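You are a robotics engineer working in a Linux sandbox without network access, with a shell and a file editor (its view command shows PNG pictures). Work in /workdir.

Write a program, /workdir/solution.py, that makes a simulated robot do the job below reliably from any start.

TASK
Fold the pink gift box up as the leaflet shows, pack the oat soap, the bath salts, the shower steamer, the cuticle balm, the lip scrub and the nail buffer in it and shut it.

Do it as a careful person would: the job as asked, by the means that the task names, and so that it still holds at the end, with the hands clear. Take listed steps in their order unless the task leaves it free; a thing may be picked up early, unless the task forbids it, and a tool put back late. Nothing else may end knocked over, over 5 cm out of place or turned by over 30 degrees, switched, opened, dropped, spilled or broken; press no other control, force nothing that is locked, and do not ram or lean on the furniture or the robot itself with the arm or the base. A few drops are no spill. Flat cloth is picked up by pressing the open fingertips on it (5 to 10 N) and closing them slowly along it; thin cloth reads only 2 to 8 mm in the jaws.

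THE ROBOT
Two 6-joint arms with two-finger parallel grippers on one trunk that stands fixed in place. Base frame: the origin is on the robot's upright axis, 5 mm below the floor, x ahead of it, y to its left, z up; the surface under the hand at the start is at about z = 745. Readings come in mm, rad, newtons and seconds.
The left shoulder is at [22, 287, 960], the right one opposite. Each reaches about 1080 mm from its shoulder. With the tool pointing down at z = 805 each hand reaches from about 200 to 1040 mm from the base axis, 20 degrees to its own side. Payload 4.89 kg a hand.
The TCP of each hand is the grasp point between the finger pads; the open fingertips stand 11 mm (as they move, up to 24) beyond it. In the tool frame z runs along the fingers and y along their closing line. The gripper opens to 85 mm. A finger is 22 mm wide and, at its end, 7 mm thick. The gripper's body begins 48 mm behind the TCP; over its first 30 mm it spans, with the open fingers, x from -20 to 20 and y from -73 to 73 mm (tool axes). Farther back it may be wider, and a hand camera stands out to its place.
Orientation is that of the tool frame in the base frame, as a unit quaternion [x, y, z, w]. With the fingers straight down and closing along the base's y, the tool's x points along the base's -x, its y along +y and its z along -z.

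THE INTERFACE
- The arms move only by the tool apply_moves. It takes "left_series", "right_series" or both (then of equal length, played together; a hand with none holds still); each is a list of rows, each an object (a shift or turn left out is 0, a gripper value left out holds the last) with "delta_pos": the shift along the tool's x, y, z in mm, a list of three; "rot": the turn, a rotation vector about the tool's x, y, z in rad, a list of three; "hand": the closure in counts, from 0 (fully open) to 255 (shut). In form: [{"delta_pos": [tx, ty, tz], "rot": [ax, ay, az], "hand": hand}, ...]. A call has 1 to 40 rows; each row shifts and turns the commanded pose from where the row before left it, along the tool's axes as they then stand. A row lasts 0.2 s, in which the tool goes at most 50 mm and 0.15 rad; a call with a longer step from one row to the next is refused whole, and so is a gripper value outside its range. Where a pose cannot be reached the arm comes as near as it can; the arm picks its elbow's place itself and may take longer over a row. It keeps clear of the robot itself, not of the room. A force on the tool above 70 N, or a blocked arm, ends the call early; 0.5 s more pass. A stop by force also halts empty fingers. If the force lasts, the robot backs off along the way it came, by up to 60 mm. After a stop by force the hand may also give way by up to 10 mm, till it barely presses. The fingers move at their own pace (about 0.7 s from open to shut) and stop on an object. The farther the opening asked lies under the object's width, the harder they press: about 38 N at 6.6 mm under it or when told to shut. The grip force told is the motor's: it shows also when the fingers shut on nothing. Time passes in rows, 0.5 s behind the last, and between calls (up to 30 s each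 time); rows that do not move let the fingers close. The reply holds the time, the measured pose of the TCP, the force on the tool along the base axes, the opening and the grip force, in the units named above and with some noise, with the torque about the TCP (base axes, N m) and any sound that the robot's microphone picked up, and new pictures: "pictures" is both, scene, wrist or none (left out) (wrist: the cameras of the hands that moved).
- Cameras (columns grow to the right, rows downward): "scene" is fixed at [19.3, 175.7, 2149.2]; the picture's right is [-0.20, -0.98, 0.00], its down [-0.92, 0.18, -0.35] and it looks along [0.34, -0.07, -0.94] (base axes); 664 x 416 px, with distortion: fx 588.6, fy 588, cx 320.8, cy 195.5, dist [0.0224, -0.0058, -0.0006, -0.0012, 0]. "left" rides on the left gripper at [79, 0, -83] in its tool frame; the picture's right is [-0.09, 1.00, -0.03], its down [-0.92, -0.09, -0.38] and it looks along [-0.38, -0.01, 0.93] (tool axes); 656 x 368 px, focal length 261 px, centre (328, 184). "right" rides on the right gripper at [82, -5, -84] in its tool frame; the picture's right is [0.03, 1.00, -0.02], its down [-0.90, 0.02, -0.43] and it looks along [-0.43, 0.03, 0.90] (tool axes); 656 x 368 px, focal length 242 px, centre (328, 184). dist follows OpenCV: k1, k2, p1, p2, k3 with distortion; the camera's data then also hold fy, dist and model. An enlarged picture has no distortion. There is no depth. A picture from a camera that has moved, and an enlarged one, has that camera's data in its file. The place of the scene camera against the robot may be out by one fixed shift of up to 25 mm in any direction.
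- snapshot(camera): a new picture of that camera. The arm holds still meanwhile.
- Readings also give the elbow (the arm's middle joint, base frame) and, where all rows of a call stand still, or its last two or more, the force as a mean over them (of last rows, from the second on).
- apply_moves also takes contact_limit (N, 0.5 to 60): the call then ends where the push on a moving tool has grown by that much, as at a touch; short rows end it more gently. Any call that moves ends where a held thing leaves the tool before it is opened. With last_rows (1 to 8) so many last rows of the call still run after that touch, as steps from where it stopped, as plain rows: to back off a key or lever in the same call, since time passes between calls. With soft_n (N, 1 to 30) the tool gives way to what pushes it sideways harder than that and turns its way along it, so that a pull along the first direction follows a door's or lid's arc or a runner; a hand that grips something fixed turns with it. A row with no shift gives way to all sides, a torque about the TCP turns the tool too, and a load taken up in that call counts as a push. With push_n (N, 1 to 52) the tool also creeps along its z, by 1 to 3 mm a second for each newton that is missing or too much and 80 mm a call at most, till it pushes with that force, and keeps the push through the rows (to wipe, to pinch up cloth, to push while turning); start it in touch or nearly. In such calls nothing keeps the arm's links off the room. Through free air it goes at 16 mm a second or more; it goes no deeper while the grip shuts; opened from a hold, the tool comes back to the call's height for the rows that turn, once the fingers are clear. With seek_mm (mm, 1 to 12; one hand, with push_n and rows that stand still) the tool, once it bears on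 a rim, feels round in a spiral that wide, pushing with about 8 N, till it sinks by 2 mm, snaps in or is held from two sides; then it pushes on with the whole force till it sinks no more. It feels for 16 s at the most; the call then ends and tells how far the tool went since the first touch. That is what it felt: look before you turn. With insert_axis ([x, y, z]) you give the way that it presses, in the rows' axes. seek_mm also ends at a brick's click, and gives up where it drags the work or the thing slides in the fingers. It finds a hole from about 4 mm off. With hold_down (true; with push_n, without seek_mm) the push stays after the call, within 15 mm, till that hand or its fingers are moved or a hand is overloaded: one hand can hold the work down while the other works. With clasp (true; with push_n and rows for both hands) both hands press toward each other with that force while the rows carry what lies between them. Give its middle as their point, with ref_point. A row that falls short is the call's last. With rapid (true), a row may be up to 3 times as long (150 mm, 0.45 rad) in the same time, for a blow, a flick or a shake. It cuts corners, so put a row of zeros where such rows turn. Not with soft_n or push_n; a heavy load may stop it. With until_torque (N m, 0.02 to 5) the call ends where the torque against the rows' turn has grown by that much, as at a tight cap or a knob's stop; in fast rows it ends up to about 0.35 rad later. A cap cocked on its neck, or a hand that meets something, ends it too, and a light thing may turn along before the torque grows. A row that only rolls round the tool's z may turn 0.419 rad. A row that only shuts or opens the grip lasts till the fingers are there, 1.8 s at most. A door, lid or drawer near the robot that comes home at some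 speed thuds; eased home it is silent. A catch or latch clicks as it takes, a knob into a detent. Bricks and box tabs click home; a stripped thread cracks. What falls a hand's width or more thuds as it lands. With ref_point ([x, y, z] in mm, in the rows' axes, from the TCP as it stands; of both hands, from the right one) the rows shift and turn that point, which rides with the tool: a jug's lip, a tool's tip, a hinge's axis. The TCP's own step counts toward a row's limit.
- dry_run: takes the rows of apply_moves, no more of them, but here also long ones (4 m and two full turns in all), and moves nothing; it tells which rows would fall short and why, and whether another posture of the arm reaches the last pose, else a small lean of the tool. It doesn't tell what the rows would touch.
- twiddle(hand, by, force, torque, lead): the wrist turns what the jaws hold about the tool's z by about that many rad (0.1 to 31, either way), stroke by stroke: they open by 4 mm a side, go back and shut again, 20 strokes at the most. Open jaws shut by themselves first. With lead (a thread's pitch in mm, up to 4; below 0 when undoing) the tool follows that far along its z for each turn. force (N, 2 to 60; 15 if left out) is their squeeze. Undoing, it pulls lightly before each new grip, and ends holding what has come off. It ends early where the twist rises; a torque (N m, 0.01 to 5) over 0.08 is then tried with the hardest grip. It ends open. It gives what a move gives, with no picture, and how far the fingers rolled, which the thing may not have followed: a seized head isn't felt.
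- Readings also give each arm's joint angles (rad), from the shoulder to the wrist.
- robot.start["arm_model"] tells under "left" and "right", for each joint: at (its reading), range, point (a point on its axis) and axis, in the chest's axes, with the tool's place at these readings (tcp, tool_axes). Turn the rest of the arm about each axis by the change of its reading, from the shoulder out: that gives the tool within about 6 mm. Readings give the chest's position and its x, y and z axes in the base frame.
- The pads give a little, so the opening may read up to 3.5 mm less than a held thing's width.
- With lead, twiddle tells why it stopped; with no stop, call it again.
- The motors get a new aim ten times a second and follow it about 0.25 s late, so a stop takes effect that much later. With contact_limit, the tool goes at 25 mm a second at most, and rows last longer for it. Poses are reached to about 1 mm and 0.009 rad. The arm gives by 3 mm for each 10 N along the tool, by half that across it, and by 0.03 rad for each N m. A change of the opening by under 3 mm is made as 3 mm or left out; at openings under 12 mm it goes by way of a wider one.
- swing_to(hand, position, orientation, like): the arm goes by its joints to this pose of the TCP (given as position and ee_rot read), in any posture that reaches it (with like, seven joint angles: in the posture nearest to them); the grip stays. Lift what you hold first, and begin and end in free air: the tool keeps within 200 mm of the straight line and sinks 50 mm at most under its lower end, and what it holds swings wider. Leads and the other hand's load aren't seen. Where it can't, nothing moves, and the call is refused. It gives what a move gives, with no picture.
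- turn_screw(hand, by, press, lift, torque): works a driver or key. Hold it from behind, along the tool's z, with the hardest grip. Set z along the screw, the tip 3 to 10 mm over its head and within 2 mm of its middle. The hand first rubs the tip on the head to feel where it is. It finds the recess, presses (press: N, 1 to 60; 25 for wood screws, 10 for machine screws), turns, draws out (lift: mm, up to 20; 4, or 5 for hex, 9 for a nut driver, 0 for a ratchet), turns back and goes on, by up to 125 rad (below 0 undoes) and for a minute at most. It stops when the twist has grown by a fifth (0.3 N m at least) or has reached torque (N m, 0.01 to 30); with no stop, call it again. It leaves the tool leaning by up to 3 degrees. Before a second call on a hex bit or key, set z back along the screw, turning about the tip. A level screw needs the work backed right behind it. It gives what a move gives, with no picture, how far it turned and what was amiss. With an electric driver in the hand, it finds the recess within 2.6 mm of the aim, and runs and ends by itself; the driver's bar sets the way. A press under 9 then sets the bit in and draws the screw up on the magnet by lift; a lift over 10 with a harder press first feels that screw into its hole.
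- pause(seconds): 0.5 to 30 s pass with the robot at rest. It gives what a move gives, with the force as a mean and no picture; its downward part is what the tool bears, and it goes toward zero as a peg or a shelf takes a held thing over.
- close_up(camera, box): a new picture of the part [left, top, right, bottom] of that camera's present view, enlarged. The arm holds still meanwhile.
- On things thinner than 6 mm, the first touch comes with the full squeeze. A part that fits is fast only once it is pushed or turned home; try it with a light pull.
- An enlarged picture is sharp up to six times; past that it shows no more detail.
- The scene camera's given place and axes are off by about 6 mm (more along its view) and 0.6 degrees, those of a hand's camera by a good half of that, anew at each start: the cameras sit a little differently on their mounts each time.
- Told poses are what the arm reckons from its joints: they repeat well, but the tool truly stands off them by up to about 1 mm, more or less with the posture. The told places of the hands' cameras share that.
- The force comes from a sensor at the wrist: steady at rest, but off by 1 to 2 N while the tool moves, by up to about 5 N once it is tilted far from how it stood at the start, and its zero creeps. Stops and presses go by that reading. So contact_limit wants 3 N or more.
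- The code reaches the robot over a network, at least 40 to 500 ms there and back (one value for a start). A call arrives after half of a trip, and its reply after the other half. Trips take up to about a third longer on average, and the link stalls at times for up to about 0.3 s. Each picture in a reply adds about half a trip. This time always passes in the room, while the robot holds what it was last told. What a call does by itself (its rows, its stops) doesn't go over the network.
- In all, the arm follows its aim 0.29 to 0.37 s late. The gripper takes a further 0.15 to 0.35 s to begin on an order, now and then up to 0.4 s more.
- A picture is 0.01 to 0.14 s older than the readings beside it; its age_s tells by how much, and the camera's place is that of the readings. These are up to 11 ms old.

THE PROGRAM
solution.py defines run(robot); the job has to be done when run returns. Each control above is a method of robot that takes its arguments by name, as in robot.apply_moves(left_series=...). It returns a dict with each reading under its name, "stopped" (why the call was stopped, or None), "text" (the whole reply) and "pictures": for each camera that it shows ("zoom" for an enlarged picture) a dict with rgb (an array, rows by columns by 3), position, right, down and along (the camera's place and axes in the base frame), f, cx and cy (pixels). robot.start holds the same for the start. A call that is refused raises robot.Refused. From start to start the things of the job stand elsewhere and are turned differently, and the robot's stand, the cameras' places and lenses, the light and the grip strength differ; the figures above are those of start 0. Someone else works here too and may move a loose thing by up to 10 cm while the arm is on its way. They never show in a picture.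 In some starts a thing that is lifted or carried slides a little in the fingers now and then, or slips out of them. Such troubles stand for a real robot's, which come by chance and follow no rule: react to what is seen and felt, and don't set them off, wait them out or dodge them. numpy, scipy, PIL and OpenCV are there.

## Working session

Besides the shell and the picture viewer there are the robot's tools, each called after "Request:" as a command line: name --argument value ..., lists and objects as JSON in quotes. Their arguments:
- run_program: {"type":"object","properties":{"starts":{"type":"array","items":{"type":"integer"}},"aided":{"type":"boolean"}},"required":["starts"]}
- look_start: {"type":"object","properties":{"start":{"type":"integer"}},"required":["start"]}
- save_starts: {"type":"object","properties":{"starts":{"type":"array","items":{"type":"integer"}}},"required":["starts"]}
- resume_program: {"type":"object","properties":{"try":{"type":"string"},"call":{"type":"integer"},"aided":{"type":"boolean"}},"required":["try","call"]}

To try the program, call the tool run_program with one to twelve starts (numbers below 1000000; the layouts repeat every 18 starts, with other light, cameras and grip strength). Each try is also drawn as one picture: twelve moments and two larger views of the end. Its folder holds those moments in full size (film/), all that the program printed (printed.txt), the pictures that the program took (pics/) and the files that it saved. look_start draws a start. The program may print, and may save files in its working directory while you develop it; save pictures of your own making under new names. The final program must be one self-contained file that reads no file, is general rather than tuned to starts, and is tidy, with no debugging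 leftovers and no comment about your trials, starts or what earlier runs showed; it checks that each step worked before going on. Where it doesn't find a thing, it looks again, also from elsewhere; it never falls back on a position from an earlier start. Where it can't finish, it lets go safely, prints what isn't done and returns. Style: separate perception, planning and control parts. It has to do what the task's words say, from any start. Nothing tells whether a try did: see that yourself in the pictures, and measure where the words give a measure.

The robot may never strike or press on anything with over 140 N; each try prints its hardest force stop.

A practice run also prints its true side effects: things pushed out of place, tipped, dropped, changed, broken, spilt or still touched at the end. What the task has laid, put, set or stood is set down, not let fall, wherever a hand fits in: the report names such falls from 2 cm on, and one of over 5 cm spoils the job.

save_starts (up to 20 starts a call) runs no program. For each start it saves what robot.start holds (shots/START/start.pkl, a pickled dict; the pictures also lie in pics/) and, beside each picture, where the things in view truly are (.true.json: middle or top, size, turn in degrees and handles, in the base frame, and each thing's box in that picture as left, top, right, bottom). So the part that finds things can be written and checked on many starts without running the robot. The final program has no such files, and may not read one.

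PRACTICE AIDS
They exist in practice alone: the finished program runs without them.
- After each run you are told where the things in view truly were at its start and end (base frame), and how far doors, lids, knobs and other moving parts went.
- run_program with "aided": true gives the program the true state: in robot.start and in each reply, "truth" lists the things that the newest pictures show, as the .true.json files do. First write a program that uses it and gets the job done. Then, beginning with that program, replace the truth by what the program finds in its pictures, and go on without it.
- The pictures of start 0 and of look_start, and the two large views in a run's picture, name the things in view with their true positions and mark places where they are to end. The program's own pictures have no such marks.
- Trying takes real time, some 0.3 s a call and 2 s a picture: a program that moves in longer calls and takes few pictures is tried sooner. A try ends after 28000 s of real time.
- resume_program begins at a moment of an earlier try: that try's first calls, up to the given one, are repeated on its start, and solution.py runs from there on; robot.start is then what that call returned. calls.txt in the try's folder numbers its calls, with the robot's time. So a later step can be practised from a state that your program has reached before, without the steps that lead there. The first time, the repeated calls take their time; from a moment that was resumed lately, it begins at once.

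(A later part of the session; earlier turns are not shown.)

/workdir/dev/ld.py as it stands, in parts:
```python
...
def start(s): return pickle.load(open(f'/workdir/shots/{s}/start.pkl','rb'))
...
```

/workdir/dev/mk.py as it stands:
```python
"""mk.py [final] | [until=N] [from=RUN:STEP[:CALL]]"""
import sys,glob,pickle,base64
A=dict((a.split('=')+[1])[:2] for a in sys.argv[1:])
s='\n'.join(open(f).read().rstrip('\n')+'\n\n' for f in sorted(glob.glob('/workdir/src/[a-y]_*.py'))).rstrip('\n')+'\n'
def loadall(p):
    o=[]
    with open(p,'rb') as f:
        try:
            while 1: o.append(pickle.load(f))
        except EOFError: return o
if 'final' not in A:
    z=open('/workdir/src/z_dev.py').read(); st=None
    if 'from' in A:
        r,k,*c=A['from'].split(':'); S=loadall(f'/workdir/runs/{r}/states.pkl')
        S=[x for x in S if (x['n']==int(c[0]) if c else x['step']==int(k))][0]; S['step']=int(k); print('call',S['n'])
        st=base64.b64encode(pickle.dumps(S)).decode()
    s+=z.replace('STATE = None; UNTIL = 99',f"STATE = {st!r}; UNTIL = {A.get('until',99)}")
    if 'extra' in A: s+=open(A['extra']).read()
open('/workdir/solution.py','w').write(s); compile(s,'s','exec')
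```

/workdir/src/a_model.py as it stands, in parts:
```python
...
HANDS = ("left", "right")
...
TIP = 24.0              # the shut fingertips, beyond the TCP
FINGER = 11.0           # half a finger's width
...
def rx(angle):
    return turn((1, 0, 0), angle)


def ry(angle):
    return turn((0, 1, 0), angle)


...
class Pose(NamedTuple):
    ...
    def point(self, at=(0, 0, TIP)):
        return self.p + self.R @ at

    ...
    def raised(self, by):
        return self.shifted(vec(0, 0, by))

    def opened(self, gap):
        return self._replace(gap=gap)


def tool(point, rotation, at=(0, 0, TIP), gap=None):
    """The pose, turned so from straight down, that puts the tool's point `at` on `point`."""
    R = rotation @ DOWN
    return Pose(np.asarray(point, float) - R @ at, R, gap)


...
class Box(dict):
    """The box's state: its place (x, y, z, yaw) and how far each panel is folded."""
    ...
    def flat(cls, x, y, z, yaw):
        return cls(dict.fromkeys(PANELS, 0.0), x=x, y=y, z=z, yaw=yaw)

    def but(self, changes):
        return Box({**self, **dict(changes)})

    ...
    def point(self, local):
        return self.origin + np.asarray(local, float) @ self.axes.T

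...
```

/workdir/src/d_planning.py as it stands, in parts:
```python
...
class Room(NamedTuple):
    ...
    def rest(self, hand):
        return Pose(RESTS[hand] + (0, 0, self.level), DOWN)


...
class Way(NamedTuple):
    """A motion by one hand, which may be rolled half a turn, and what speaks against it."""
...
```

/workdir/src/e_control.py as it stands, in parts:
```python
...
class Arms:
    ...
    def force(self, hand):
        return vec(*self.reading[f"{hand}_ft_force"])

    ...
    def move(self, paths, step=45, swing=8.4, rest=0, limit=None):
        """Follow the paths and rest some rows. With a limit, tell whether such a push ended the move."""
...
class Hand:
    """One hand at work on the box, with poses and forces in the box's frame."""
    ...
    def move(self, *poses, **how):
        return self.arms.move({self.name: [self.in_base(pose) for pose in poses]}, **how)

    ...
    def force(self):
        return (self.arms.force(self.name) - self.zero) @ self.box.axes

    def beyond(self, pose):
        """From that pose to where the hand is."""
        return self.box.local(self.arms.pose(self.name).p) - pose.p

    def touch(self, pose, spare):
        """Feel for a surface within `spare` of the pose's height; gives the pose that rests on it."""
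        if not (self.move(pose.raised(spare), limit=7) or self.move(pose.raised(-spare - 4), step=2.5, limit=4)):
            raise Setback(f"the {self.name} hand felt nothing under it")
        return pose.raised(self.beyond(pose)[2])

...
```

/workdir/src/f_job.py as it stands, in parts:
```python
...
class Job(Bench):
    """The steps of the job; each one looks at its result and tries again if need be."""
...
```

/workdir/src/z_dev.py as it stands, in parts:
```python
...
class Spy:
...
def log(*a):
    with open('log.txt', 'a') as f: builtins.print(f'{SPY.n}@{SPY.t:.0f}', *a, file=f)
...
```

```bash
cd /workdir && cat > dev/x1.py <<'E'

def run(robot):
    global SPY; SPY = Spy(robot); j = Job(SPY); a = j.arms
    far = [t for t in robot.start['truth'] if t['name'] == 'pink gift box'][0]['centre'][0] > 700
    a.move({h: [a.aim[h].opened(0)] for h in HANDS})
    a.move({'right': [j.room.rest('right')]})
    box = Box.flat(674.0, 410.0, 742.0, -5.0) if far else Box.flat(278.0, 216.0, 742.0, -8.0)     # origin on the table's edge
    if far: box = box.but(zip('xy', box.point((0, 200, 0))))
    h = Hand(a, box, Way('left', None))
    def at(x, z, tilt, y=0): return tool((x, y, z), ry(tilt[0]) @ rx(tilt[1]), (-FINGER, 0, TIP), 0)
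    h.move(at(36, 30, (3, 0)), rest=3); h.zero = a.force('left')
    z0 = h.touch(at(36, 0, (3, 0)), 14).p[2] - at(36, 0, (3, 0)).p[2]; box['z'] += z0; log('z', box['z'])
    h.move(at(30, 20, (.5, 0)), at(-14, 20, (.5, 0)), at(-14, -8, (.5, 0))); h.move(at(30, -8, (.5, 0)), step=2.5, limit=4)
    e = h.beyond(at(0, -8, (.5, 0)))[0]; log('edge', e); h.move(at(e - 10, -8, (.5, 0)), at(e - 10, 20, (.5, 0))); box['x'] += e
    for tilt, xs in (((2.5, 0), (32, 28, 24, 20, 16, 12)), ((0.5, 0), (36, 32, 28, 24)), ((5, 0), (20, 16, 12, 8))):
        o = []
        for x in xs:
            o.append(f'| {x}:')
            for k in range(3):
                ph = 'd'
                try:
                    h.move(at(x, 8, tilt), at(x, 4, tilt), step=25)
                    for z in (-1, -2, -3, -4):
                        h.move(at(x, z, tilt), step=2.5)
                        if h.force()[2] > 2.5: break
                    ph = 's'
                    h.move(at(x + 5, z, tilt), step=2); o.append(f'{h.force()[2]:.0f}')
                except Setback as e: o.append(ph + re.search(r'\d+ N|$', str(e))[0])
                for _ in range(3):
                    try: a.move({'left': [a.aim['left'].raised(8)]}); break
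                    except Setback: o.append('up')
        log(tilt, *o)
E
python3 dev/mk.py extra=dev/x1.py
```

```text
(no output)
```

Request:
run_program --starts '[24,13]' --aided true

```text
start 24: the program ran to its end; ended at 237 s after 188 calls; force stops 38, the hardest at 196 N; side effects: none; picture: runs/060_start24/film.png
truly, at the start (base frame, mm): pink gift box middle [471.0, 97.0, 738.0], turned 1.0 degrees; oat soap middle [409.0, -171.0, 753.0], turned 84.0 degrees; pink gift box inside top [471.0, 98.0, 739.0], turned 1.0 degrees; bath salts middle [410.0, -234.0, 755.0], turned -143.0 degrees; shower steamer middle [474.0, -192.0, 755.0], turned -153.0 degrees; cuticle balm middle [477.0, -263.0, 752.0], turned 123.0 degrees; lip scrub middle [562.0, -191.0, 755.0], turned -54.0 degrees; nail buffer middle [561.0, -248.0, 754.0], turned 106.0 degrees; pink gift box right side middle [593.0, 99.0, 738.0], turned to 0.0 degrees (shut 90.0, open 0.0); pink gift box right back ear middle [591.0, 214.0, 738.0], turned to 0.0 degrees (shut 90.0, open 0.0); gift box leaflet middle [800.0, -25.0, 870.0], turned -98.0 degrees; pink gift box right front ear middle [594.0, -18.0, 738.0], turned to -0.0 degrees (shut 90.0, open 0.0); pink gift box back wall middle [469.0, 213.0, 738.0], turned to -0.0 degrees (shut 90.0, open 0.0); pink gift box front wall middle [472.0, -19.0, 738.0], turned to -0.0 degrees (shut 90.0, open 0.0); pink gift box wall top middle [473.0, -47.0, 738.0], turned to -0.0 degrees (shut 90.0, open 0.0); pink gift box right lid wing middle [581.0, 330.0, 738.0], turned to 0.0 degrees (shut 90.0, open 0.0)
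truly, at the end (base frame, mm): pink gift box middle [471.0, 97.0, 738.0], turned 1.0 degrees; oat soap middle [409.0, -171.0, 753.0], turned 84.0 degrees; pink gift box inside top [471.0, 98.0, 739.0], turned 1.0 degrees; bath salts middle [410.0, -234.0, 755.0], turned -143.0 degrees; shower steamer middle [474.0, -192.0, 755.0], turned -153.0 degrees; cuticle balm middle [477.0, -263.0, 752.0], turned 123.0 degrees; lip scrub middle [562.0, -191.0, 755.0], turned -54.0 degrees; nail buffer middle [561.0, -248.0, 754.0], turned 106.0 degrees; pink gift box left back ear middle [347.0, 210.0, 738.0], turned to 0.0 degrees (shut 90.0, open 0.0); pink gift box left lid wing middle [354.0, 327.0, 738.0], turned to 0.0 degrees (shut 90.0, open 0.0); pink gift box left side middle [349.0, 95.0, 738.0], turned to 0.0 degrees (shut 90.0, open 0.0); pink gift box back wall middle [469.0, 213.0, 738.0], turned to -0.0 degrees (shut 90.0, open 0.0); pink gift box lid middle [468.0, 325.0, 738.0], turned to 0.0 degrees (shut 90.0, open 0.0); pink gift box left front ear middle [350.0, -21.0, 738.0], turned to -0.0 degrees (shut 90.0, open 0.0); pink gift box lid flap middle [466.0, 433.0, 738.0], turned to 0.0 degrees (shut 90.0, open 0.0); pink gift box front wall middle [472.0, -19.0, 738.0], turned to -0.0 degrees (shut 90.0, open 0.0)
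truly, parts that move: pink gift box right side turns from 90 (shut) to 0 (open) degrees: 0 at the start, 0 to 0 on the way, 0 at the end; pink gift box right back ear turns from 90 (shut) to 0 (open) degrees: 0 at the start, 0 to 0 on the way, 0 at the end; pink gift box right front ear turns from 90 (shut) to 0 (open) degrees: -0 at the start, -0 to -0 on the way, -0 at the end; pink gift box back wall turns from 90 (shut) to 0 (open) degrees: -0 at the start, -0 to -0 on the way, -0 at the end; pink gift box front wall turns from 90 (shut) to 0 (open) degrees: -0 at the start, -0 to -0 on the way, -0 at the end; pink gift box wall top turns from 90 (shut) to 0 (open) degrees: -0 at the start, -0 to -0 on the way, -0 at the end; pink gift box right lid wing turns from 90 (shut) to 0 (open) degrees: 0 at the start, 0 to 0 on the way, 0 at the end; pink gift box left back ear turns from 90 (shut) to 0 (open) degrees: 0 at the start, 0 to 0 on the way, 0 at the end

start 13: the program ran to its end; ended at 254 s after 176 calls; force stops 0; side effects: none; picture: runs/060_start13/film.png
truly, at the start (base frame, mm): pink gift box middle [840.0, 261.0, 736.0], turned -8.0 degrees; oat soap middle [685.0, -210.0, 753.0], turned -6.0 degrees; pink gift box inside top [840.0, 262.0, 737.0], turned -8.0 degrees; bath salts middle [753.0, -259.0, 755.0], turned -80.0 degrees; shower steamer middle [689.0, -130.0, 754.0], turned -96.0 degrees; cuticle balm middle [772.0, -166.0, 750.0], turned 171.0 degrees; lip scrub middle [693.0, -55.0, 752.0], turned -108.0 degrees; nail buffer middle [777.0, -89.0, 752.0], turned -129.0 degrees; pink gift box left side middle [719.0, 279.0, 736.0], turned to 0.0 degrees (shut 90.0, open 0.0); pink gift box left back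 ear middle [736.0, 393.0, 736.0], turned to 0.0 degrees (shut 90.0, open 0.0); pink gift box left front ear middle [702.0, 164.0, 736.0], turned to -0.0 degrees (shut 90.0, open 0.0); gift board middle [731.0, -153.0, 738.0], turned -8.0 degrees; pink gift box back wall middle [857.0, 376.0, 736.0], turned to -0.0 degrees (shut 90.0, open 0.0); pink gift box front wall middle [823.0, 147.0, 736.0], turned to -0.0 degrees (shut 90.0, open 0.0); pink gift box wall top middle [819.0, 118.0, 736.0], turned to -0.0 degrees (shut 90.0, open 0.0); pink gift box left lid wing middle [762.0, 507.0, 736.0], turned to 0.0 degrees (shut 90.0, open 0.0)
truly, at the end (base frame, mm): pink gift box middle [840.0, 261.0, 736.0], turned -8.0 degrees; oat soap middle [685.0, -210.0, 753.0], turned -6.0 degrees; pink gift box inside top [840.0, 262.0, 737.0], turned -8.0 degrees; bath salts middle [753.0, -259.0, 755.0], turned -80.0 degrees; shower steamer middle [689.0, -130.0, 754.0], turned -96.0 degrees; cuticle balm middle [772.0, -166.0, 750.0], turned 171.0 degrees; lip scrub middle [693.0, -55.0, 752.0], turned -108.0 degrees; nail buffer middle [777.0, -89.0, 752.0], turned -129.0 degrees; pink gift box left lid wing middle [762.0, 507.0, 736.0], turned to 0.0 degrees (shut 90.0, open 0.0); pink gift box lid flap middle [889.0, 593.0, 736.0], turned to 0.0 degrees (shut 90.0, open 0.0); pink gift box lid middle [873.0, 486.0, 736.0], turned to 0.0 degrees (shut 90.0, open 0.0); pink gift box left back ear middle [736.0, 393.0, 736.0], turned to 0.0 degrees (shut 90.0, open 0.0); pink gift box back wall middle [857.0, 376.0, 736.0], turned to -0.0 degrees (shut 90.0, open 0.0); pink gift box right lid wing middle [986.0, 474.0, 736.0], turned to 0.0 degrees (shut 90.0, open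 0.0); pink gift box left side middle [719.0, 279.0, 736.0], turned to 0.0 degrees (shut 90.0, open 0.0); pink gift box right back ear middle [977.0, 357.0, 736.0], turned to 0.0 degrees (shut 90.0, open 0.0)
truly, parts that move: pink gift box left side turns from 90 (shut) to 0 (open) degrees: 0 at the start, 0 to 0 on the way, 0 at the end; pink gift box left back ear turns from 90 (shut) to 0 (open) degrees: 0 at the start, 0 to 0 on the way, 0 at the end; pink gift box left front ear turns from 90 (shut) to 0 (open) degrees: -0 at the start, -0 to -0 on the way, -0 at the end; pink gift box back wall turns from 90 (shut) to 0 (open) degrees: -0 at the start, -0 to -0 on the way, -0 at the end; pink gift box front wall turns from 90 (shut) to 0 (open) degrees: -0 at the start, -0 to -0 on the way, -0 at the end; pink gift box wall top turns from 90 (shut) to 0 (open) degrees: -0 at the start, -0 to -0 on the way, -0 at the end; pink gift box left lid wing turns from 90 (shut) to 0 (open) degrees: 0 at the start, 0 to 0 on the way, 0 at the end; pink gift box inner wall turns from 90 (shut) to 0 (open) degrees: -0 at the start, -0 to -0 on the way, -0 at the end
```

```bash
cd /workdir && for s in 24 13; do grep -v "  STOP" runs/060_start$s/log.txt | cut -d' ' -f2- | cut -c1-220| head -20; done; sed -n 1,14p runs/060_start24/trace.txt | cut -d'O' -f1
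```

```text
  touch left -5.0
z 736.9571956472179
edge -0.620956200368818
(2.5, 0) | 32: s70 N s102 N s76 N | 28: s70 N s75 N 7 | 24: 7 9 s70 N | 20: s70 N s125 N d97 N | 16: s168 N s102 N up s70 N | 12: s71 N s71 N s70 N
(0.5, 0) | 36: 23 1 s71 N | 32: s70 N s79 N s114 N | 28: s83 N s196 N up s166 N | 24: s70 N s70 N s70 N
(5, 0) | 20: s70 N d70 N s70 N | 16: s99 N s92 N s94 N | 12: s78 N 25 s77 N | 8: s94 N up s70 N 7
  touch left -6.6
z 735.3571956472178
edge 0.622501474008244
(2.5, 0) | 32: 2 3 2 | 28: 4 4 4 | 24: 3 3 3 | 20: 3 2 3 | 16: 3 3 2 | 12: 3 5 5
(0.5, 0) | 36: 4 5 5 | 32: 6 6 6 | 28: 5 7 7 | 24: 7 7 8
(5, 0) | 20: 8 7 10 | 16: 10 10 10 | 12: 10 12 12 | 8: 11 11 11
3 l [25.   0.  30.6] off [0.2 0.3 0.4] F [-0.3  0.5  0.5] 
4 l [25.   0.  14.6] off [0.2 0.5 0.3] F [-0.4 -0.6  0.4] 
5 l [ 25.    0.  -17.4] off [-0.3  0.7 13. ] F [-0.1 -0.8  0.3] 
6 l [-25.    0.   -7.9] off [-1.1  0.  -0.2] F [ 0.1 -0.6 -0.3] 
7 l [19.   0.  -7.9] off [-30.6   0.7  -0.3] F [-0.9 -0.7 -0.3] 
8 l [-21.6   0.   20.1] off [-0.3  0.6 -0.6] F [-0.1 -0.6 -1. ] 
9 l [21.   0.   4.5] off [ 0.3  0.3 -0.6] F [-0.4 -0.5 -0.4] 
10 l [21.   0.  -0.5] off [0.4 0.5 0.8] F [-1.1 -0.3  4.6] 
13 l [21.   0.   4.5] off [ 0.1 -0.3 -0.1] F [-0.2 -0.8 -0.3] 
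14 l [21.   0.  -0.5] off [0.2 0.1 0.9] F [-0.4 -0.4  2.2] 
15 l [21.   0.  -1.5] off [0.2 0.1 1.9] F [-1.5 -0.1  6.4] 
18 l [21.   0.   4.5] off [-0.1  0.4  0.1] F [ 0.1 -0.1  0.3] 
19 l [21.   0.  -0.5] off [-0.4  0.2  0.8] F [-0.7 -0.4  3.5] 
22 l [17.   0.   4.5] off [ 0.   0.1 -0.4] F [-0.  -1.1 -0.3] 
```

View /workdir/runs/060_start24/film.png

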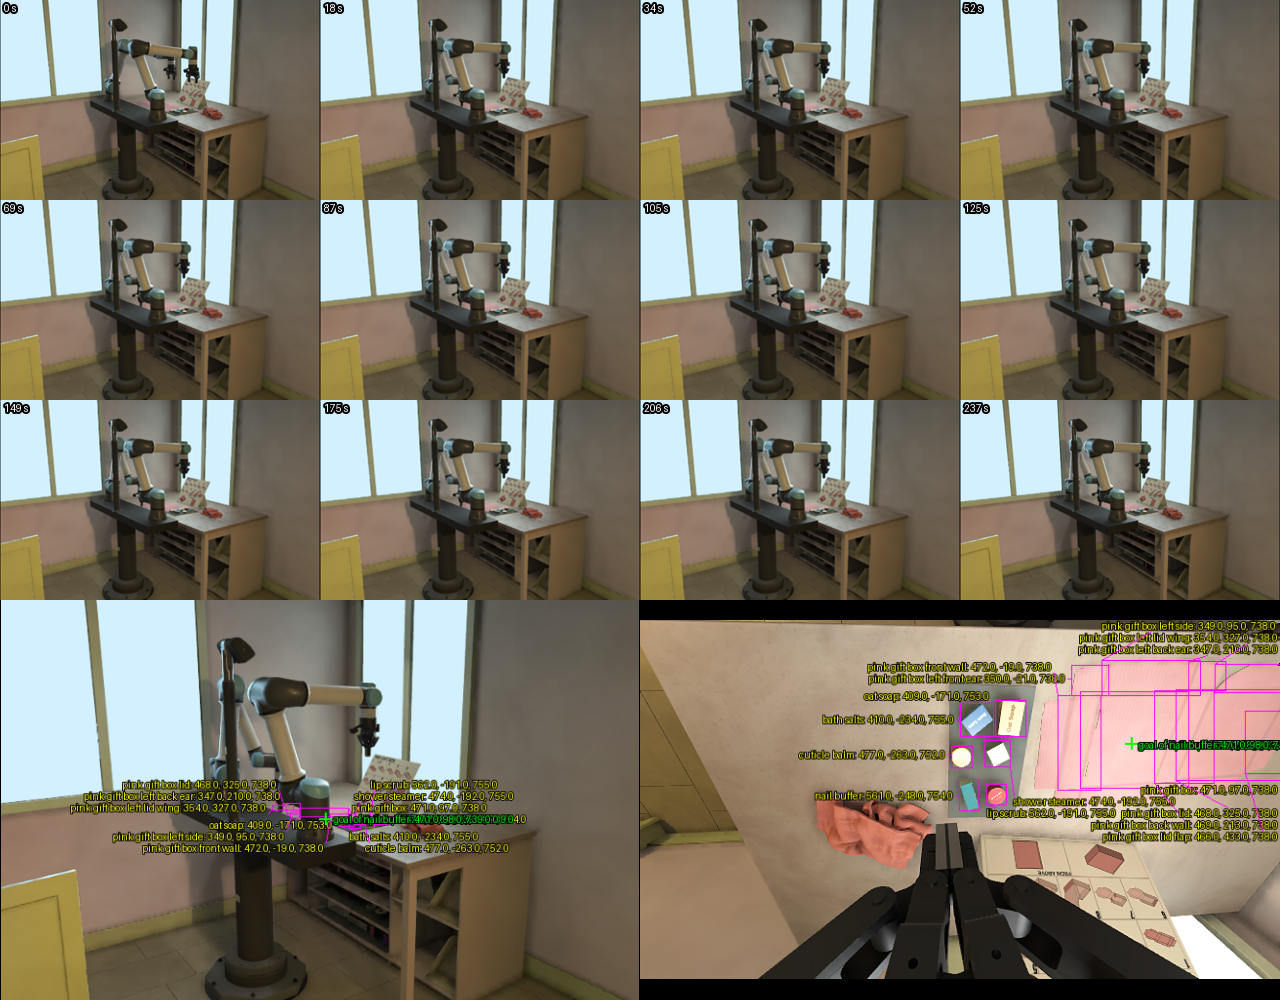

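```bash
cd /workdir; cat > dev/x1.py <<'E'

def run(robot):
    global SPY; SPY = Spy(robot); j = Job(SPY); a = j.arms
    a.move({h: [a.aim[h].opened(0)] for h in HANDS})
    a.move({'right': [j.room.rest('right')]})
    box = Box.flat(0.0, 0.0, 742.0, 0.0)
    h = Hand(a, box, Way('left', None))
    def at(x, y, z): return tool((x, y, z), ry(.5), (-FINGER, 0, TIP), 0)
    h.move(at(308, 216, 30), rest=3); h.zero = a.force('left')
    z0 = h.touch(at(308, 216, 0), 14).p[2] - at(308, 216, 0).p[2]; box['z'] += z0; log('z', box['z'])
    def trial(x, y, d, hover, n):
        o = []
        a.move({'left': [a.aim['left'].raised(15)]}); h.move(at(x, y, 20), rest=2); h.zero = a.force('left')
        for k in range(n):
            ph = 'd'
            try:
                h.move(at(x, y, 8), at(x, y, 3), step=25)
                for z in (-1, -2, -3, -4):
                    h.move(at(x, y, z), step=1)
                    if h.force()[2] > 1.5: break
                zt = h.beyond(at(x, y, 0))[2]; ph = 'u'
                if hover:
                    z = zt + 0.7; h.move(at(x, y, z)); e = h.beyond(at(x, y, zt))[2]; z += 0.7 - e; o.append(f'[{e:.1f}')
                ph = 's'
                h.move(at(x + 5 * d[0], y + 5 * d[1], z), step=2); o.append(f'{h.beyond(at(x, y, zt))[2]:.1f}]' if hover else f'{h.force()[2]:.0f}')
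            except Setback as e: o.append(ph + re.search(r'\d+ N|$', str(e))[0])
            for _ in range(3):
                try: a.move({'left': [a.aim['left'].raised(8)]}); break
                except Setback: o.append('up')
        log(x, y, f'r{np.hypot(x - 60, y - 420):.0f}', d, hover, *o)
    trial(308, 216, (1, 0), True, 8)
    for d in ((-1, 0), (0, 1), (0, -1)): trial(308, 216, d, False, 3)
    for y in (140, 60, -40, -140): trial(305, y, (1, 0), False, 3)
    for x in (400, 460, 520, 600, 700): trial(x, 520, (1, 0), False, 3)
E
python3 dev/mk.py extra=dev/x1.py
```

```text
(no output)
```

Request:
run_program --starts '[24]' --aided true

```text
start 24: the program ran to its end; ended at 286 s after 215 calls; force stops 2, the hardest at 95 N; side effects: none; picture: runs/061_start24/film.png
truly, at the start (base frame, mm): pink gift box middle [471.0, 97.0, 738.0], turned 1.0 degrees; oat soap middle [409.0, -171.0, 753.0], turned 84.0 degrees; pink gift box inside top [471.0, 98.0, 739.0], turned 1.0 degrees; bath salts middle [410.0, -234.0, 755.0], turned -143.0 degrees; shower steamer middle [474.0, -192.0, 755.0], turned -153.0 degrees; cuticle balm middle [477.0, -263.0, 752.0], turned 123.0 degrees; lip scrub middle [562.0, -191.0, 755.0], turned -54.0 degrees; nail buffer middle [561.0, -248.0, 754.0], turned 106.0 degrees; pink gift box right side middle [593.0, 99.0, 738.0], turned to 0.0 degrees (shut 90.0, open 0.0); pink gift box right back ear middle [591.0, 214.0, 738.0], turned to 0.0 degrees (shut 90.0, open 0.0); gift box leaflet middle [800.0, -25.0, 870.0], turned -98.0 degrees; pink gift box right front ear middle [594.0, -18.0, 738.0], turned to -0.0 degrees (shut 90.0, open 0.0); pink gift box back wall middle [469.0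, 213.0, 738.0], turned to -0.0 degrees (shut 90.0, open 0.0); pink gift box front wall middle [472.0, -19.0, 738.0], turned to -0.0 degrees (shut 90.0, open 0.0); pink gift box wall top middle [473.0, -47.0, 738.0], turned to -0.0 degrees (shut 90.0, open 0.0); pink gift box right lid wing middle [581.0, 330.0, 738.0], turned to 0.0 degrees (shut 90.0, open 0.0)
truly, at the end (base frame, mm): pink gift box middle [471.0, 97.0, 738.0], turned 1.0 degrees; oat soap middle [409.0, -171.0, 753.0], turned 84.0 degrees; pink gift box inside top [471.0, 98.0, 739.0], turned 1.0 degrees; bath salts middle [410.0, -234.0, 755.0], turned -143.0 degrees; shower steamer middle [474.0, -192.0, 755.0], turned -153.0 degrees; cuticle balm middle [477.0, -263.0, 752.0], turned 123.0 degrees; lip scrub middle [562.0, -191.0, 755.0], turned -54.0 degrees; nail buffer middle [561.0, -248.0, 754.0], turned 106.0 degrees; pink gift box right lid wing middle [581.0, 330.0, 738.0], turned to 0.0 degrees (shut 90.0, open 0.0); pink gift box lid flap middle [466.0, 433.0, 738.0], turned to 0.0 degrees (shut 90.0, open 0.0); pink gift box lid middle [468.0, 325.0, 738.0], turned to 0.0 degrees (shut 90.0, open 0.0); pink gift box right back ear middle [591.0, 214.0, 738.0], turned to 0.0 degrees (shut 90.0, open 0.0); gift board middle [490.0, -209.0, 740.0], turned -93.0 degrees; pink gift box back wall middle [469.0, 213.0, 738.0], turned to -0.0 degrees (shut 90.0, open 0.0); pink gift box left lid wing middle [354.0, 327.0, 738.0], turned to 0.0 degrees (shut 90.0, open 0.0); pink gift box inner wall middle [473.0, -75.0, 738.0], turned to -0.0 degrees (shut 90.0, open 0.0)
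truly, parts that move: pink gift box right side turns from 90 (shut) to 0 (open) degrees: 0 at the start, 0 to 0 on the way, 0 at the end; pink gift box right back ear turns from 90 (shut) to 0 (open) degrees: 0 at the start, 0 to 0 on the way, 0 at the end; pink gift box right front ear turns from 90 (shut) to 0 (open) degrees: -0 at the start, -0 to -0 on the way, -0 at the end; pink gift box back wall turns from 90 (shut) to 0 (open) degrees: -0 at the start, -0 to -0 on the way, -0 at the end; pink gift box front wall turns from 90 (shut) to 0 (open) degrees: -0 at the start, -0 to -0 on the way, -0 at the end; pink gift box wall top turns from 90 (shut) to 0 (open) degrees: -0 at the start, -0 to -0 on the way, -0 at the end; pink gift box right lid wing turns from 90 (shut) to 0 (open) degrees: 0 at the start, 0 to 0 on the way, 0 at the end; pink gift box left back ear turns from 90 (shut) to 0 (open) degrees: 0 at the start, 0 to 0 on the way, 0 at the end
```

```bash
cd /workdir && grep -v "  STOP" runs/061_start24/log.txt | cut -d' ' -f2- | cut -c1-220| head -20; awk '($1>=32 && $1<=56)||($1>=135&&$1<=163)' runs/055_start9/trace.txt | sed 's/ g 0.0//; s/  */ /g'; echo; awk '($1>=135&&$1<=169)' runs/055_start6/trace.txt | sed 's/ O.*//; s/  */ /g'
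```

```text
  touch left -5.1
z 736.9049219559778
308 216 r321 (1, 0) True [0.0 0.9] [0.0 0.3] [0.0 1.1] [0.0 1.0] [0.0 0.9] [0.1 0.2] [0.1 0.4] [0.1 -0.1]
308 216 r321 (-1, 0) False 6 5 5
308 216 r321 (0, 1) False 6 6 6
308 216 r321 (0, -1) False s95 N 2 7
305 140 r372 (1, 0) False 6 4 3
305 60 r435 (1, 0) False 5 4 4
305 -40 r521 (1, 0) False 4 5 4
305 -140 r611 (1, 0) False 3 3 2
400 520 r354 (1, 0) False 2 s74 N 1
460 520 r412 (1, 0) False 4 4 3
520 520 r471 (1, 0) False 8 8 7
600 520 r549 (1, 0) False 6 6 5
700 520 r648 (1, 0) False 5 6 6
32 l [-168. 45. 12.1] off [-0.8 -0.3 0.2] F [ 0. -0.6 0.1] O [-2. -5.2 15. ]
33 l [-168. 45. 4.1] off [-0.7 0.2 -0.2] F [ 0.4 -0.1 0.3] O [-3.6 -4.2 15.5]
34 l [-168. 45. -1.4] off [-0.7 0.4 1. ] F [-1.7 1.1 3. ] O [-3.1 -3.9 15. ]
35 l [-159. 45. -1.] off [-0.8 -0.2 0.6] F [-2. -0.6 2.7] O [-3.2 -3.5 15. ]
36 l [-156.5 45. -0.7] off [-2.2 0.4 0.4] F [-5.2 1.4 0.8] O [-2. -3.6 15. ]
37 l [-154.9 45. -0.7] off [-3.3 0.6 0.4] F [-5.8 0.4 1.4] O [-1.3 -2.7 14.9]
38 l [-153.4 45. -0.7] off [-4. 0.7 0.7] F [-8.5 0.6 4.7] O [ 0.6 -2.5 14.1]
39 l [-152.1 45. 0. ] off [-4.1 1.2 0.1] F [-10.4 2.1 3.6] O [ 2.8 -2.5 13.9]
40 l [-151.7 45. 0.5] off [-4.4 1.3 -0.4] F [-8.8 1.6 0.1] O [ 2.8 -2.5 14. ]
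41 l [-151.6 45. 3.7] off [-4.1 1.3 -1.2] F [-8.5 1.6 -0.2] O [ 3. -2.3 14.1]
42 l [-150.1 45. 11.4] off [-3.9 1.3 -1.7] F [-7.8 1.6 -1.1] O [ 3.5 -2.3 13.9]
43 l [-145.7 45. 21.3] off [-0.5 0.2 0.4] F [-0.7 -0. -0.5] O [ 4.1 -2.9 14. ]
44 l [-158.9 45. 28.3] off [-1.2 0.3 0.2] F [-0.7 -0.6 -0.2] O [ 3.8 -2.5 13.9]
45 l [-160.7 45. 4.1] off [-0.2 -0.1 0.1] F [-0.6 0.2 0.2] O [ 3.6 -2.5 14.3]
46 l [-160.7 45. -1.4] off [-0.6 0. 1.2] F [-0.3 0.4 2.4] O [ 3.9 -2.3 14.1]
47 l [-151.7 45. -1.1] off [-3.1 0. 1. ] F [-7.6 0.1 4.8] O [ 4.4 -2.4 13.7]
48 l [-150.1 45. -0.3] off [-4.2 0.4 0.3] F [-11. 0.8 2.9] O [ 4.7 -2.1 13.2]
49 l [-150. 45. 2.7] off [-4.1 0.5 -0.8] F [-9. 1.7 0. ] O [ 4.8 -2.2 13.2]
50 l [-148.7 45. 10.1] off [-3.5 0.8 -0.4] F [-8.6 1.2 0.4] O [ 5.2 -2.3 13.4]
51 l [-144.7 45. 19.9] off [-4.3 0.9 -0.5] F [-10.3 1.4 0.9] O [ 5.4 -1.5 13.2]
53 l [-157.9 45. 26.9] off [-0.8 0.1 -0.2] F [-0.3 0.3 -0.3] O [ 6. -1.7 12.9]
54 l [-163.3 45. 4. ] off [-0.2 0.3 0.3] F [-1.1 -0.2 0.3] O [ 4.6 -1.8 14.4]
55 l [-64.2 45. 17.6] off [-2.4 -0.1 3. ] F [-8.1 -1.4 8.7] O [ 5.5 -1.4 13.2]
135 r [-111.6 -185.4 4.1] off [-1.1 -0.1 0. ] F [-0.4 -0.1 -0.8] O [-2.9 1.1 22.1]
136 r [-111.6 -185.4 -1.4] off [-0.7 0.6 1.4] F [-0.9 -0.9 1.3] O [-2.6 1.3 22.1]
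137 r [-102.6 -185.4 -1.5] off [-1.3 -0. 1.6] F [-1.6 0.1 1.7] O [-2.7 1.3 22. ]
138 r [-100.1 -185.4 -1.4] off [-3. 0.1 1.4] F [-5. -0.2 2.6] O [-2.5 1.2 21.9]
139 r [ -98.4 -185.4 -1.2] off [-4.1 0. 1.2] F [-9.2 -1.3 4. ] O [-1.9 1.3 21.7]
140 r [ -97.8 -185.4 -0.6] off [-4.4 -0.1 0.5] F [-8.5 -1.3 3.7] O [-1.7 1.1 21.3]
141 r [ -97. -185.4 -0. ] off [-3.9 -0.2 0.3] F [-8.2 -2.3 0.9] O [-1. 0.9 21.2]
142 r [ -97. -185.1 6.1] off [-3.4 -0.6 -1.5] F [-6.2 -2. -1.1] O [-0.6 0.9 21. ]
143 r [ -96.5 -183.4 18.3] off [-3.4 -0.5 -1.5] F [-6.9 -1.9 -1.7] O [-0. 0.8 20.9]
144 r [ -96.1 -179. 32.9] off [-3. -0.4 -1.3] F [-5.6 -1.7 -1.2] O [ 0.5 0.7 21.3]
145 r [ -95.4 -168.6 51.7] off [-1.4 0.2 -0.1] F [ 0.3 -0.4 -0.5] O [ 0.3 0.5 21. ]
146 r [-110.4 -168.6 51.7] off [-0.8 0. 0.5] F [-0.3 0.9 -1.4] O [ 0.1 0.5 20.9]
147 r [-106. -185.4 4.1] off [-1.2 -0. -0.2] F [-0.4 -0.2 0.3] O [ 0. 0.5 21.3]
148 r [-106. -185.4 -1.4] off [-1.4 0.7 1.5] F [-0.5 -0.8 1.5] O [ 0.4 0.5 21.1]
149 r [ -97. -185.4 -1.4] off [-3.1 0.5 1.6] F [-4.4 -0.9 5.9] O [ 0.5 0.4 20.7]
150 r [ -94.5 -185.4 -0.3] off [-4.5 0.2 0.5] F [-10.2 -1.8 5.5] O [ 1.1 0.6 20.5]
151 r [ -94. -185.4 0.6] off [-4.7 0.2 -0.3] F [-8.5 -3.1 2.9] O [ 1. 0.7 20.7]
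152 r [ -93.5 -185.4 0.9] off [-4.1 -0. -0.8] F [-7.2 -0.4 0.3] O [ 1.6 0.7 20.7]
153 r [ -93. -185.4 0.8] off [-4.2 -0.1 -0.7] F [-8.3 -2.1 0.9] O [ 1.8 0.7 20.3]
154 r [ -93. -185.1 7. ] off [-4. -0.1 -1.7] F [-6.8 -3.9 -0.5] O [ 2.1 0.8 20.6]
155 r [ -92.5 -183.4 19.1] off [-3.8 -0.1 -2. ] F [-8.1 -1.7 -0.6] O [ 2.5 0.9 20.4]
156 r [ -92.4 -179. 33.8] off [-3.7 -0.1 -1.9] F [-5.4 -2. -0.6] O [ 2.6 0.9 20.4]
157 r [ -91.7 -168.6 52.6] off [-4.5 0.5 -1.3] F [-6.6 -3. -1. ] O [ 2.5 0.6 20.5]
158 r [ -91.2 -146.6 73.8] off [-4.8 0.2 -0.3] F [-8.9 -3.8 2.9] O [ 3.1 0.7 20.1]
159 r [ -91.3 -118.6 86.2] off [-5.1 -0.1 0.4] F [-8.9 -3.1 3.3] O [ 3.4 0.5 20.1]
160 r [-91.4 -88.2 88.4] off [-5.5 1. 1.1] F [-12.2 -1.2 5.3] O [ 3.7 0.6 19.4]
162 r [-106.4 -88.2 88.4] off [-1.9 0.6 0.2] F [ 0.6 0.5 -0.2] O [ 3.5 0.1 19.9]

135 r [-111.6 -185.4 12.1] off [0. 0.3 0.6] F [-0. 0.2 -0.5]
136 r [-111.6 -185.4 4.1] off [0.2 0.2 0.6] F [-0.3 -0.1 0.3]
137 r [-111.6 -185.4 -1.4] off [0.7 0.1 1.2] F [ 1. -0.4 1.9]
138 r [-102.6 -185.4 -1.3] off [-0.2 1. 1.1] F [-1.5 0.1 2.9]
139 r [-100.1 -185.4 -0.9] off [-1.6 0.5 0.8] F [-7.3 0.2 4.3]
140 r [ -98.8 -185.4 -0.3] off [-2. 0.2 0.2] F [-6.1 -0.2 1.5]
141 r [ -97.7 -185.4 -0.3] off [-1.9 -0.3 0.4] F [-6.7 -0.3 1.2]
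142 r [ -96.9 -185.4 -0.3] off [-2.5 -0.4 0.4] F [-7.2 0.1 1.9]
143 r [ -96. -185.4 -0.2] off [-2.5 -0.6 0.1] F [-8. -1.9 2.5]
144 r [ -95.4 -185.4 0. ] off [-2.8 -0.7 -0.1] F [-8.1 -1.8 3. ]
145 r [ -94.6 -185.4 0.4] off [-2.7 -0.5 -0.5] F [-7. -1.7 0.3]
146 r [ -94.1 -185.4 0.3] off [-2.7 -0.6 -0.5] F [-8.3 -1.5 3.1]
147 r [ -93.4 -185.4 0.7] off [-2.5 -0.8 -0.5] F [-7.4 -2.9 0.5]
148 r [ -92.9 -185.4 0.6] off [-2.8 -0.9 -0.4] F [-6.7 -2.7 0.4]
149 r [ -92.2 -185.4 0.5] off [-2.9 -1. -0.4] F [-7.9 -3.2 0.4]
150 r [ -92.2 -185.1 6.6] off [-2.2 -0.6 -1.7] F [-6.6 -3.1 -0.6]
151 r [ -91.8 -183.4 18.8] off [-2.1 -0.5 -1.4] F [-6.9 -2.7 0.4]
152 r [ -91.4 -179. 33.4] off [0. 0.4 0.1] F [-0.2 0.2 -0.3]
153 r [-106.4 -179. 33.4] off [0.8 0.3 0.1] F [-0.1 -0. 0.1]
154 r [-101.2 -185.4 4.1] off [ 0.4 0.8 -0.2] F [-0.3 0.7 -0.3]
155 r [-101.2 -185.4 -1.4] off [0.2 0.7 1.2] F [-0.2 -0.2 1.8]
156 r [ -92.2 -185.4 -1.3] off [-1.2 0.6 1. ] F [-5.1 0.3 5. ]
157 r [ -90.1 -185.4 -0.5] off [-2.8 0.4 0.3] F [-10.9 0.2 6.6]
158 r [ -89.6 -185.4 0.7] off [-1.8 -0.4 -0.8] F [-7.6 -0.6 0.7]
159 r [ -89.2 -185.4 0.7] off [-2.1 -0.5 -0.8] F [-6.7 -0.7 0.5]
160 r [ -88.6 -185.4 0.6] off [-2.5 -0.5 -0.7] F [-9.1 -1.7 3.4]
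161 r [ -88.6 -185.4 1. ] off [-2.4 -0.5 -1. ] F [-6.8 -3.2 0.8]
162 r [ -88.6 -185.4 1. ] off [-2.5 -0.4 -1.2] F [-6.6 -3.1 0.9]
163 r [ -88.6 -185.4 0.9] off [-2.5 -0.5 -1.1] F [-6.9 -3.6 0.2]
164 r [ -88.6 -185.4 0.8] off [-2.4 -0.5 -1. ] F [-6.4 -3.7 0.5]
165 r [ -88.6 -185.4 0.7] off [-2.4 -0.5 -0.9] F [-6.6 -3.3 0.8]
166 r [ -88.6 -185.4 0.7] off [-2.3 -0.5 -0.9] F [-6. -3.2 0.7]
167 r [ -88.6 -185.4 0.6] off [-2.3 -0.5 -0.8] F [-7.4 -3.4 3.3]
```

```bash
cd /workdir && python3 - <<'E'
s=open('dev/x1.py').read()
s=s[:s.index("    trial(308, 216, (1, 0), True, 8)")]
s=s.replace("def trial(x, y, d, hover, n):","def trial(x, y, d, hover, n, **how):").replace("z), step=2); o.append","z), **how); o.append").replace("d, hover, *o)","how, hover, *o)")
s=s.replace("z = zt + 0.7; h.move(at(x, y, z)); e = h.beyond(at(x, y, zt))[2]; z += 0.7 - e; o.append(f'[{e:.1f}')","z = zt + hover; h.move(at(x, y, z + 1.5), at(x, y, z)); e = h.beyond(at(x, y, zt))[2]; o.append(f'[{e:.1f}')")
s+='''    d = (0.87, -0.5)
    trial(305, 280, d, 0.7, 8, step=2)
    trial(305, 280, d, 0.2, 6, step=2)
    trial(305, 280, d, 0.2, 6, step=0.6)
    trial(305, 280, d, 0, 6, step=0.4)
    trial(305, 280, d, 0, 5, step=1)
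    trial(305, 280, d, 0, 5, step=1, limit=4)
'''
open('dev/x1.py','w').write(s)
E
python3 dev/mk.py extra=dev/x1.py
```

```text
(no output)
```

Request:
run_program --starts '[24]' --aided true

```text
start 24: the program ran to its end; ended at 385 s after 289 calls; force stops 0; side effects: none; picture: runs/062_start24/film.png
truly, at the start (base frame, mm): pink gift box middle [471.0, 97.0, 738.0], turned 1.0 degrees; oat soap middle [409.0, -171.0, 753.0], turned 84.0 degrees; pink gift box inside top [471.0, 98.0, 739.0], turned 1.0 degrees; bath salts middle [410.0, -234.0, 755.0], turned -143.0 degrees; shower steamer middle [474.0, -192.0, 755.0], turned -153.0 degrees; cuticle balm middle [477.0, -263.0, 752.0], turned 123.0 degrees; lip scrub middle [562.0, -191.0, 755.0], turned -54.0 degrees; nail buffer middle [561.0, -248.0, 754.0], turned 106.0 degrees; pink gift box right side middle [593.0, 99.0, 738.0], turned to 0.0 degrees (shut 90.0, open 0.0); pink gift box right back ear middle [591.0, 214.0, 738.0], turned to 0.0 degrees (shut 90.0, open 0.0); gift box leaflet middle [800.0, -25.0, 870.0], turned -98.0 degrees; pink gift box right front ear middle [594.0, -18.0, 738.0], turned to -0.0 degrees (shut 90.0, open 0.0); pink gift box back wall middle [469.0, 213.0, 738.0], turned to -0.0 degrees (shut 90.0, open 0.0); pink gift box front wall middle [472.0, -19.0, 738.0], turned to -0.0 degrees (shut 90.0, open 0.0); pink gift box wall top middle [473.0, -47.0, 738.0], turned to -0.0 degrees (shut 90.0, open 0.0); pink gift box right lid wing middle [581.0, 330.0, 738.0], turned to 0.0 degrees (shut 90.0, open 0.0)
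truly, at the end (base frame, mm): pink gift box middle [471.0, 97.0, 738.0], turned 1.0 degrees; oat soap middle [409.0, -171.0, 753.0], turned 84.0 degrees; pink gift box inside top [471.0, 98.0, 739.0], turned 1.0 degrees; bath salts middle [410.0, -234.0, 755.0], turned -143.0 degrees; shower steamer middle [474.0, -192.0, 755.0], turned -153.0 degrees; cuticle balm middle [477.0, -263.0, 752.0], turned 123.0 degrees; lip scrub middle [562.0, -191.0, 755.0], turned -54.0 degrees; nail buffer middle [561.0, -248.0, 754.0], turned 106.0 degrees; pink gift box left lid wing middle [354.0, 327.0, 738.0], turned to 0.0 degrees (shut 90.0, open 0.0); pink gift box left back ear middle [347.0, 210.0, 738.0], turned to 0.0 degrees (shut 90.0, open 0.0); pink gift box lid middle [468.0, 325.0, 738.0], turned to 0.0 degrees (shut 90.0, open 0.0); pink gift box back wall middle [469.0, 213.0, 738.0], turned to -0.0 degrees (shut 90.0, open 0.0); pink gift box left side middle [349.0, 95.0, 738.0], turned to 0.0 degrees (shut 90.0, open 0.0); pink gift box lid flap middle [466.0, 433.0, 738.0], turned to 0.0 degrees (shut 90.0, open 0.0); pink gift box right lid wing middle [581.0, 330.0, 738.0], turned to 0.0 degrees (shut 90.0, open 0.0); pink gift box left front ear middle [350.0, -21.0, 738.0], turned to -0.0 degrees (shut 90.0, open 0.0)
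truly, parts that move: pink gift box right side turns from 90 (shut) to 0 (open) degrees: 0 at the start, 0 to 0 on the way, 0 at the end; pink gift box right back ear turns from 90 (shut) to 0 (open) degrees: 0 at the start, 0 to 0 on the way, 0 at the end; pink gift box right front ear turns from 90 (shut) to 0 (open) degrees: -0 at the start, -0 to -0 on the way, -0 at the end; pink gift box back wall turns from 90 (shut) to 0 (open) degrees: -0 at the start, -0 to -0 on the way, -0 at the end; pink gift box front wall turns from 90 (shut) to 0 (open) degrees: -0 at the start, -0 to -0 on the way, -0 at the end; pink gift box wall top turns from 90 (shut) to 0 (open) degrees: -0 at the start, -0 to -0 on the way, -0 at the end; pink gift box right lid wing turns from 90 (shut) to 0 (open) degrees: 0 at the start, 0 to 0 on the way, 0 at the end; pink gift box left back ear turns from 90 (shut) to 0 (open) degrees: 0 at the start, 0 to 0 on the way, 0 at the end
```

```bash
cd /workdir && grep -v "  STOP" runs/062_start24/log.txt | cut -d' ' -f2- | cut -c1-220| head -20;  sed -n 4,14p runs/062_start24/trace.txt | cut -d'O' -f1
```

```text
  touch left -5.1
z 736.9049219559778
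305 280 r282 {'step': 2} 0.7 [5.1 4.9] [6.5 6.5] [8.2 7.9] [9.5 9.4] [10.9 11.1] [12.1 11.8] [13.5 13.4] [14.7 14.8]
305 280 r282 {'step': 2} 0.2 [14.8 14.6] [15.8 15.8] [17.1 17.0] [18.4 18.4] [19.5 19.7] [20.9 20.8]
305 280 r282 {'step': 0.6} 0.2 [22.2 22.3] [22.0 22.6] [21.8 22.1] [22.0 22.2] [21.8 22.1] [22.5 22.1]
305 280 r282 {'step': 0.4} 0 0 -0 0 0 0 0
305 280 r282 {'step': 1} 0 0 0 -0 -0 0
305 280 r282 {'step': 1, 'limit': 4} 0 0 0 0 0 -0
7 l [294.  280.   20.1] off [-0.3  0.2 -0.5] F [-0.6 -0.7  0. ] 
8 l [294.  280.    3.1] off [-0.1  0.1 -0.2] F [0.1 0.5 0.4] 
9 l [294.  280.   -0.9] off [-0.2  0.4  1.7] F [-0.3 -0.1  0.3] 
10 l [294.  280.   -1.9] off [-0.1  0.4  2.7] F [-0.3 -0.1  0.3] 
11 l [294.  280.   -2.9] off [-0.2  0.4  3.7] F [-0.1  0.1  0.5] 
12 l [294.  280.   -3.9] off [-0.1  0.4  4.7] F [-0.3  0.1  0.1] 
13 l [294.  280.    1.5] off [-0.1  0.2  4.4] F [ 0.3 -0.3 -0.7] 
14 l [298.4 277.5   1.5] off [0.  0.6 4.2] F [ 0.1  0.2 -0.5] 
16 l [294.  280.    3.1] off [-0.3  0.1  4.3] F [ 0.4 -0.1 -0.1] 
17 l [294.  280.   -0.9] off [-0.7  0.2  3.8] F [0.2 0.  0. ] 
18 l [294.  280.   -1.9] off [-0.6  0.1  3.8] F [0.4 0.1 0.3] 
```

```bash
cd /workdir; sed -i 's/305, 280/308, 235/; s/d = (0.87, -0.5)/d = (0.97, -0.25)/' dev/x1.py; python3 dev/mk.py extra=dev/x1.py
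```

```text
(no output)
```

Request:
run_program --starts '[24]' --aided true

```text
start 24: the program ran to its end; ended at 255 s after 184 calls; force stops 14, the hardest at 110 N; side effects: none; picture: runs/063_start24/film.png
truly, at the start (base frame, mm): pink gift box middle [471.0, 97.0, 738.0], turned 1.0 degrees; oat soap middle [409.0, -171.0, 753.0], turned 84.0 degrees; pink gift box inside top [471.0, 98.0, 739.0], turned 1.0 degrees; bath salts middle [410.0, -234.0, 755.0], turned -143.0 degrees; shower steamer middle [474.0, -192.0, 755.0], turned -153.0 degrees; cuticle balm middle [477.0, -263.0, 752.0], turned 123.0 degrees; lip scrub middle [562.0, -191.0, 755.0], turned -54.0 degrees; nail buffer middle [561.0, -248.0, 754.0], turned 106.0 degrees; pink gift box right side middle [593.0, 99.0, 738.0], turned to 0.0 degrees (shut 90.0, open 0.0); pink gift box right back ear middle [591.0, 214.0, 738.0], turned to 0.0 degrees (shut 90.0, open 0.0); gift box leaflet middle [800.0, -25.0, 870.0], turned -98.0 degrees; pink gift box right front ear middle [594.0, -18.0, 738.0], turned to -0.0 degrees (shut 90.0, open 0.0); pink gift box back wall middle [469.0, 213.0, 738.0], turned to -0.0 degrees (shut 90.0, open 0.0); pink gift box front wall middle [472.0, -19.0, 738.0], turned to -0.0 degrees (shut 90.0, open 0.0); pink gift box wall top middle [473.0, -47.0, 738.0], turned to -0.0 degrees (shut 90.0, open 0.0); pink gift box right lid wing middle [581.0, 330.0, 738.0], turned to 0.0 degrees (shut 90.0, open 0.0)
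truly, at the end (base frame, mm): pink gift box middle [471.0, 97.0, 738.0], turned 1.0 degrees; oat soap middle [409.0, -171.0, 753.0], turned 84.0 degrees; pink gift box inside top [471.0, 98.0, 739.0], turned 1.0 degrees; bath salts middle [410.0, -234.0, 755.0], turned -143.0 degrees; shower steamer middle [474.0, -192.0, 755.0], turned -153.0 degrees; cuticle balm middle [477.0, -263.0, 752.0], turned 123.0 degrees; lip scrub middle [562.0, -191.0, 755.0], turned -54.0 degrees; nail buffer middle [561.0, -248.0, 754.0], turned 106.0 degrees; pink gift box left back ear middle [347.0, 210.0, 738.0], turned to 0.0 degrees (shut 90.0, open 0.0); pink gift box left lid wing middle [354.0, 327.0, 738.0], turned to 0.0 degrees (shut 90.0, open 0.0); pink gift box left side middle [349.0, 95.0, 738.0], turned to 0.0 degrees (shut 90.0, open 0.0); pink gift box back wall middle [469.0, 213.0, 738.0], turned to -0.0 degrees (shut 90.0, open 0.0); pink gift box lid middle [468.0, 325.0, 738.0], turned to 0.0 degrees (shut 90.0, open 0.0); pink gift box lid flap middle [466.0, 433.0, 738.0], turned to 0.0 degrees (shut 90.0, open 0.0); pink gift box left front ear middle [350.0, -21.0, 738.0], turned to -0.0 degrees (shut 90.0, open 0.0); pink gift box right back ear middle [591.0, 214.0, 738.0], turned to 0.0 degrees (shut 90.0, open 0.0)
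truly, parts that move: pink gift box right side turns from 90 (shut) to 0 (open) degrees: 0 at the start, 0 to 0 on the way, 0 at the end; pink gift box right back ear turns from 90 (shut) to 0 (open) degrees: 0 at the start, 0 to 0 on the way, 0 at the end; pink gift box right front ear turns from 90 (shut) to 0 (open) degrees: -0 at the start, -0 to -0 on the way, -0 at the end; pink gift box back wall turns from 90 (shut) to 0 (open) degrees: -0 at the start, -0 to -0 on the way, -0 at the end; pink gift box front wall turns from 90 (shut) to 0 (open) degrees: -0 at the start, -0 to -0 on the way, -0 at the end; pink gift box wall top turns from 90 (shut) to 0 (open) degrees: -0 at the start, -0 to -0 on the way, -0 at the end; pink gift box right lid wing turns from 90 (shut) to 0 (open) degrees: 0 at the start, 0 to 0 on the way, 0 at the end; pink gift box left back ear turns from 90 (shut) to 0 (open) degrees: 0 at the start, 0 to 0 on the way, 0 at the end
```

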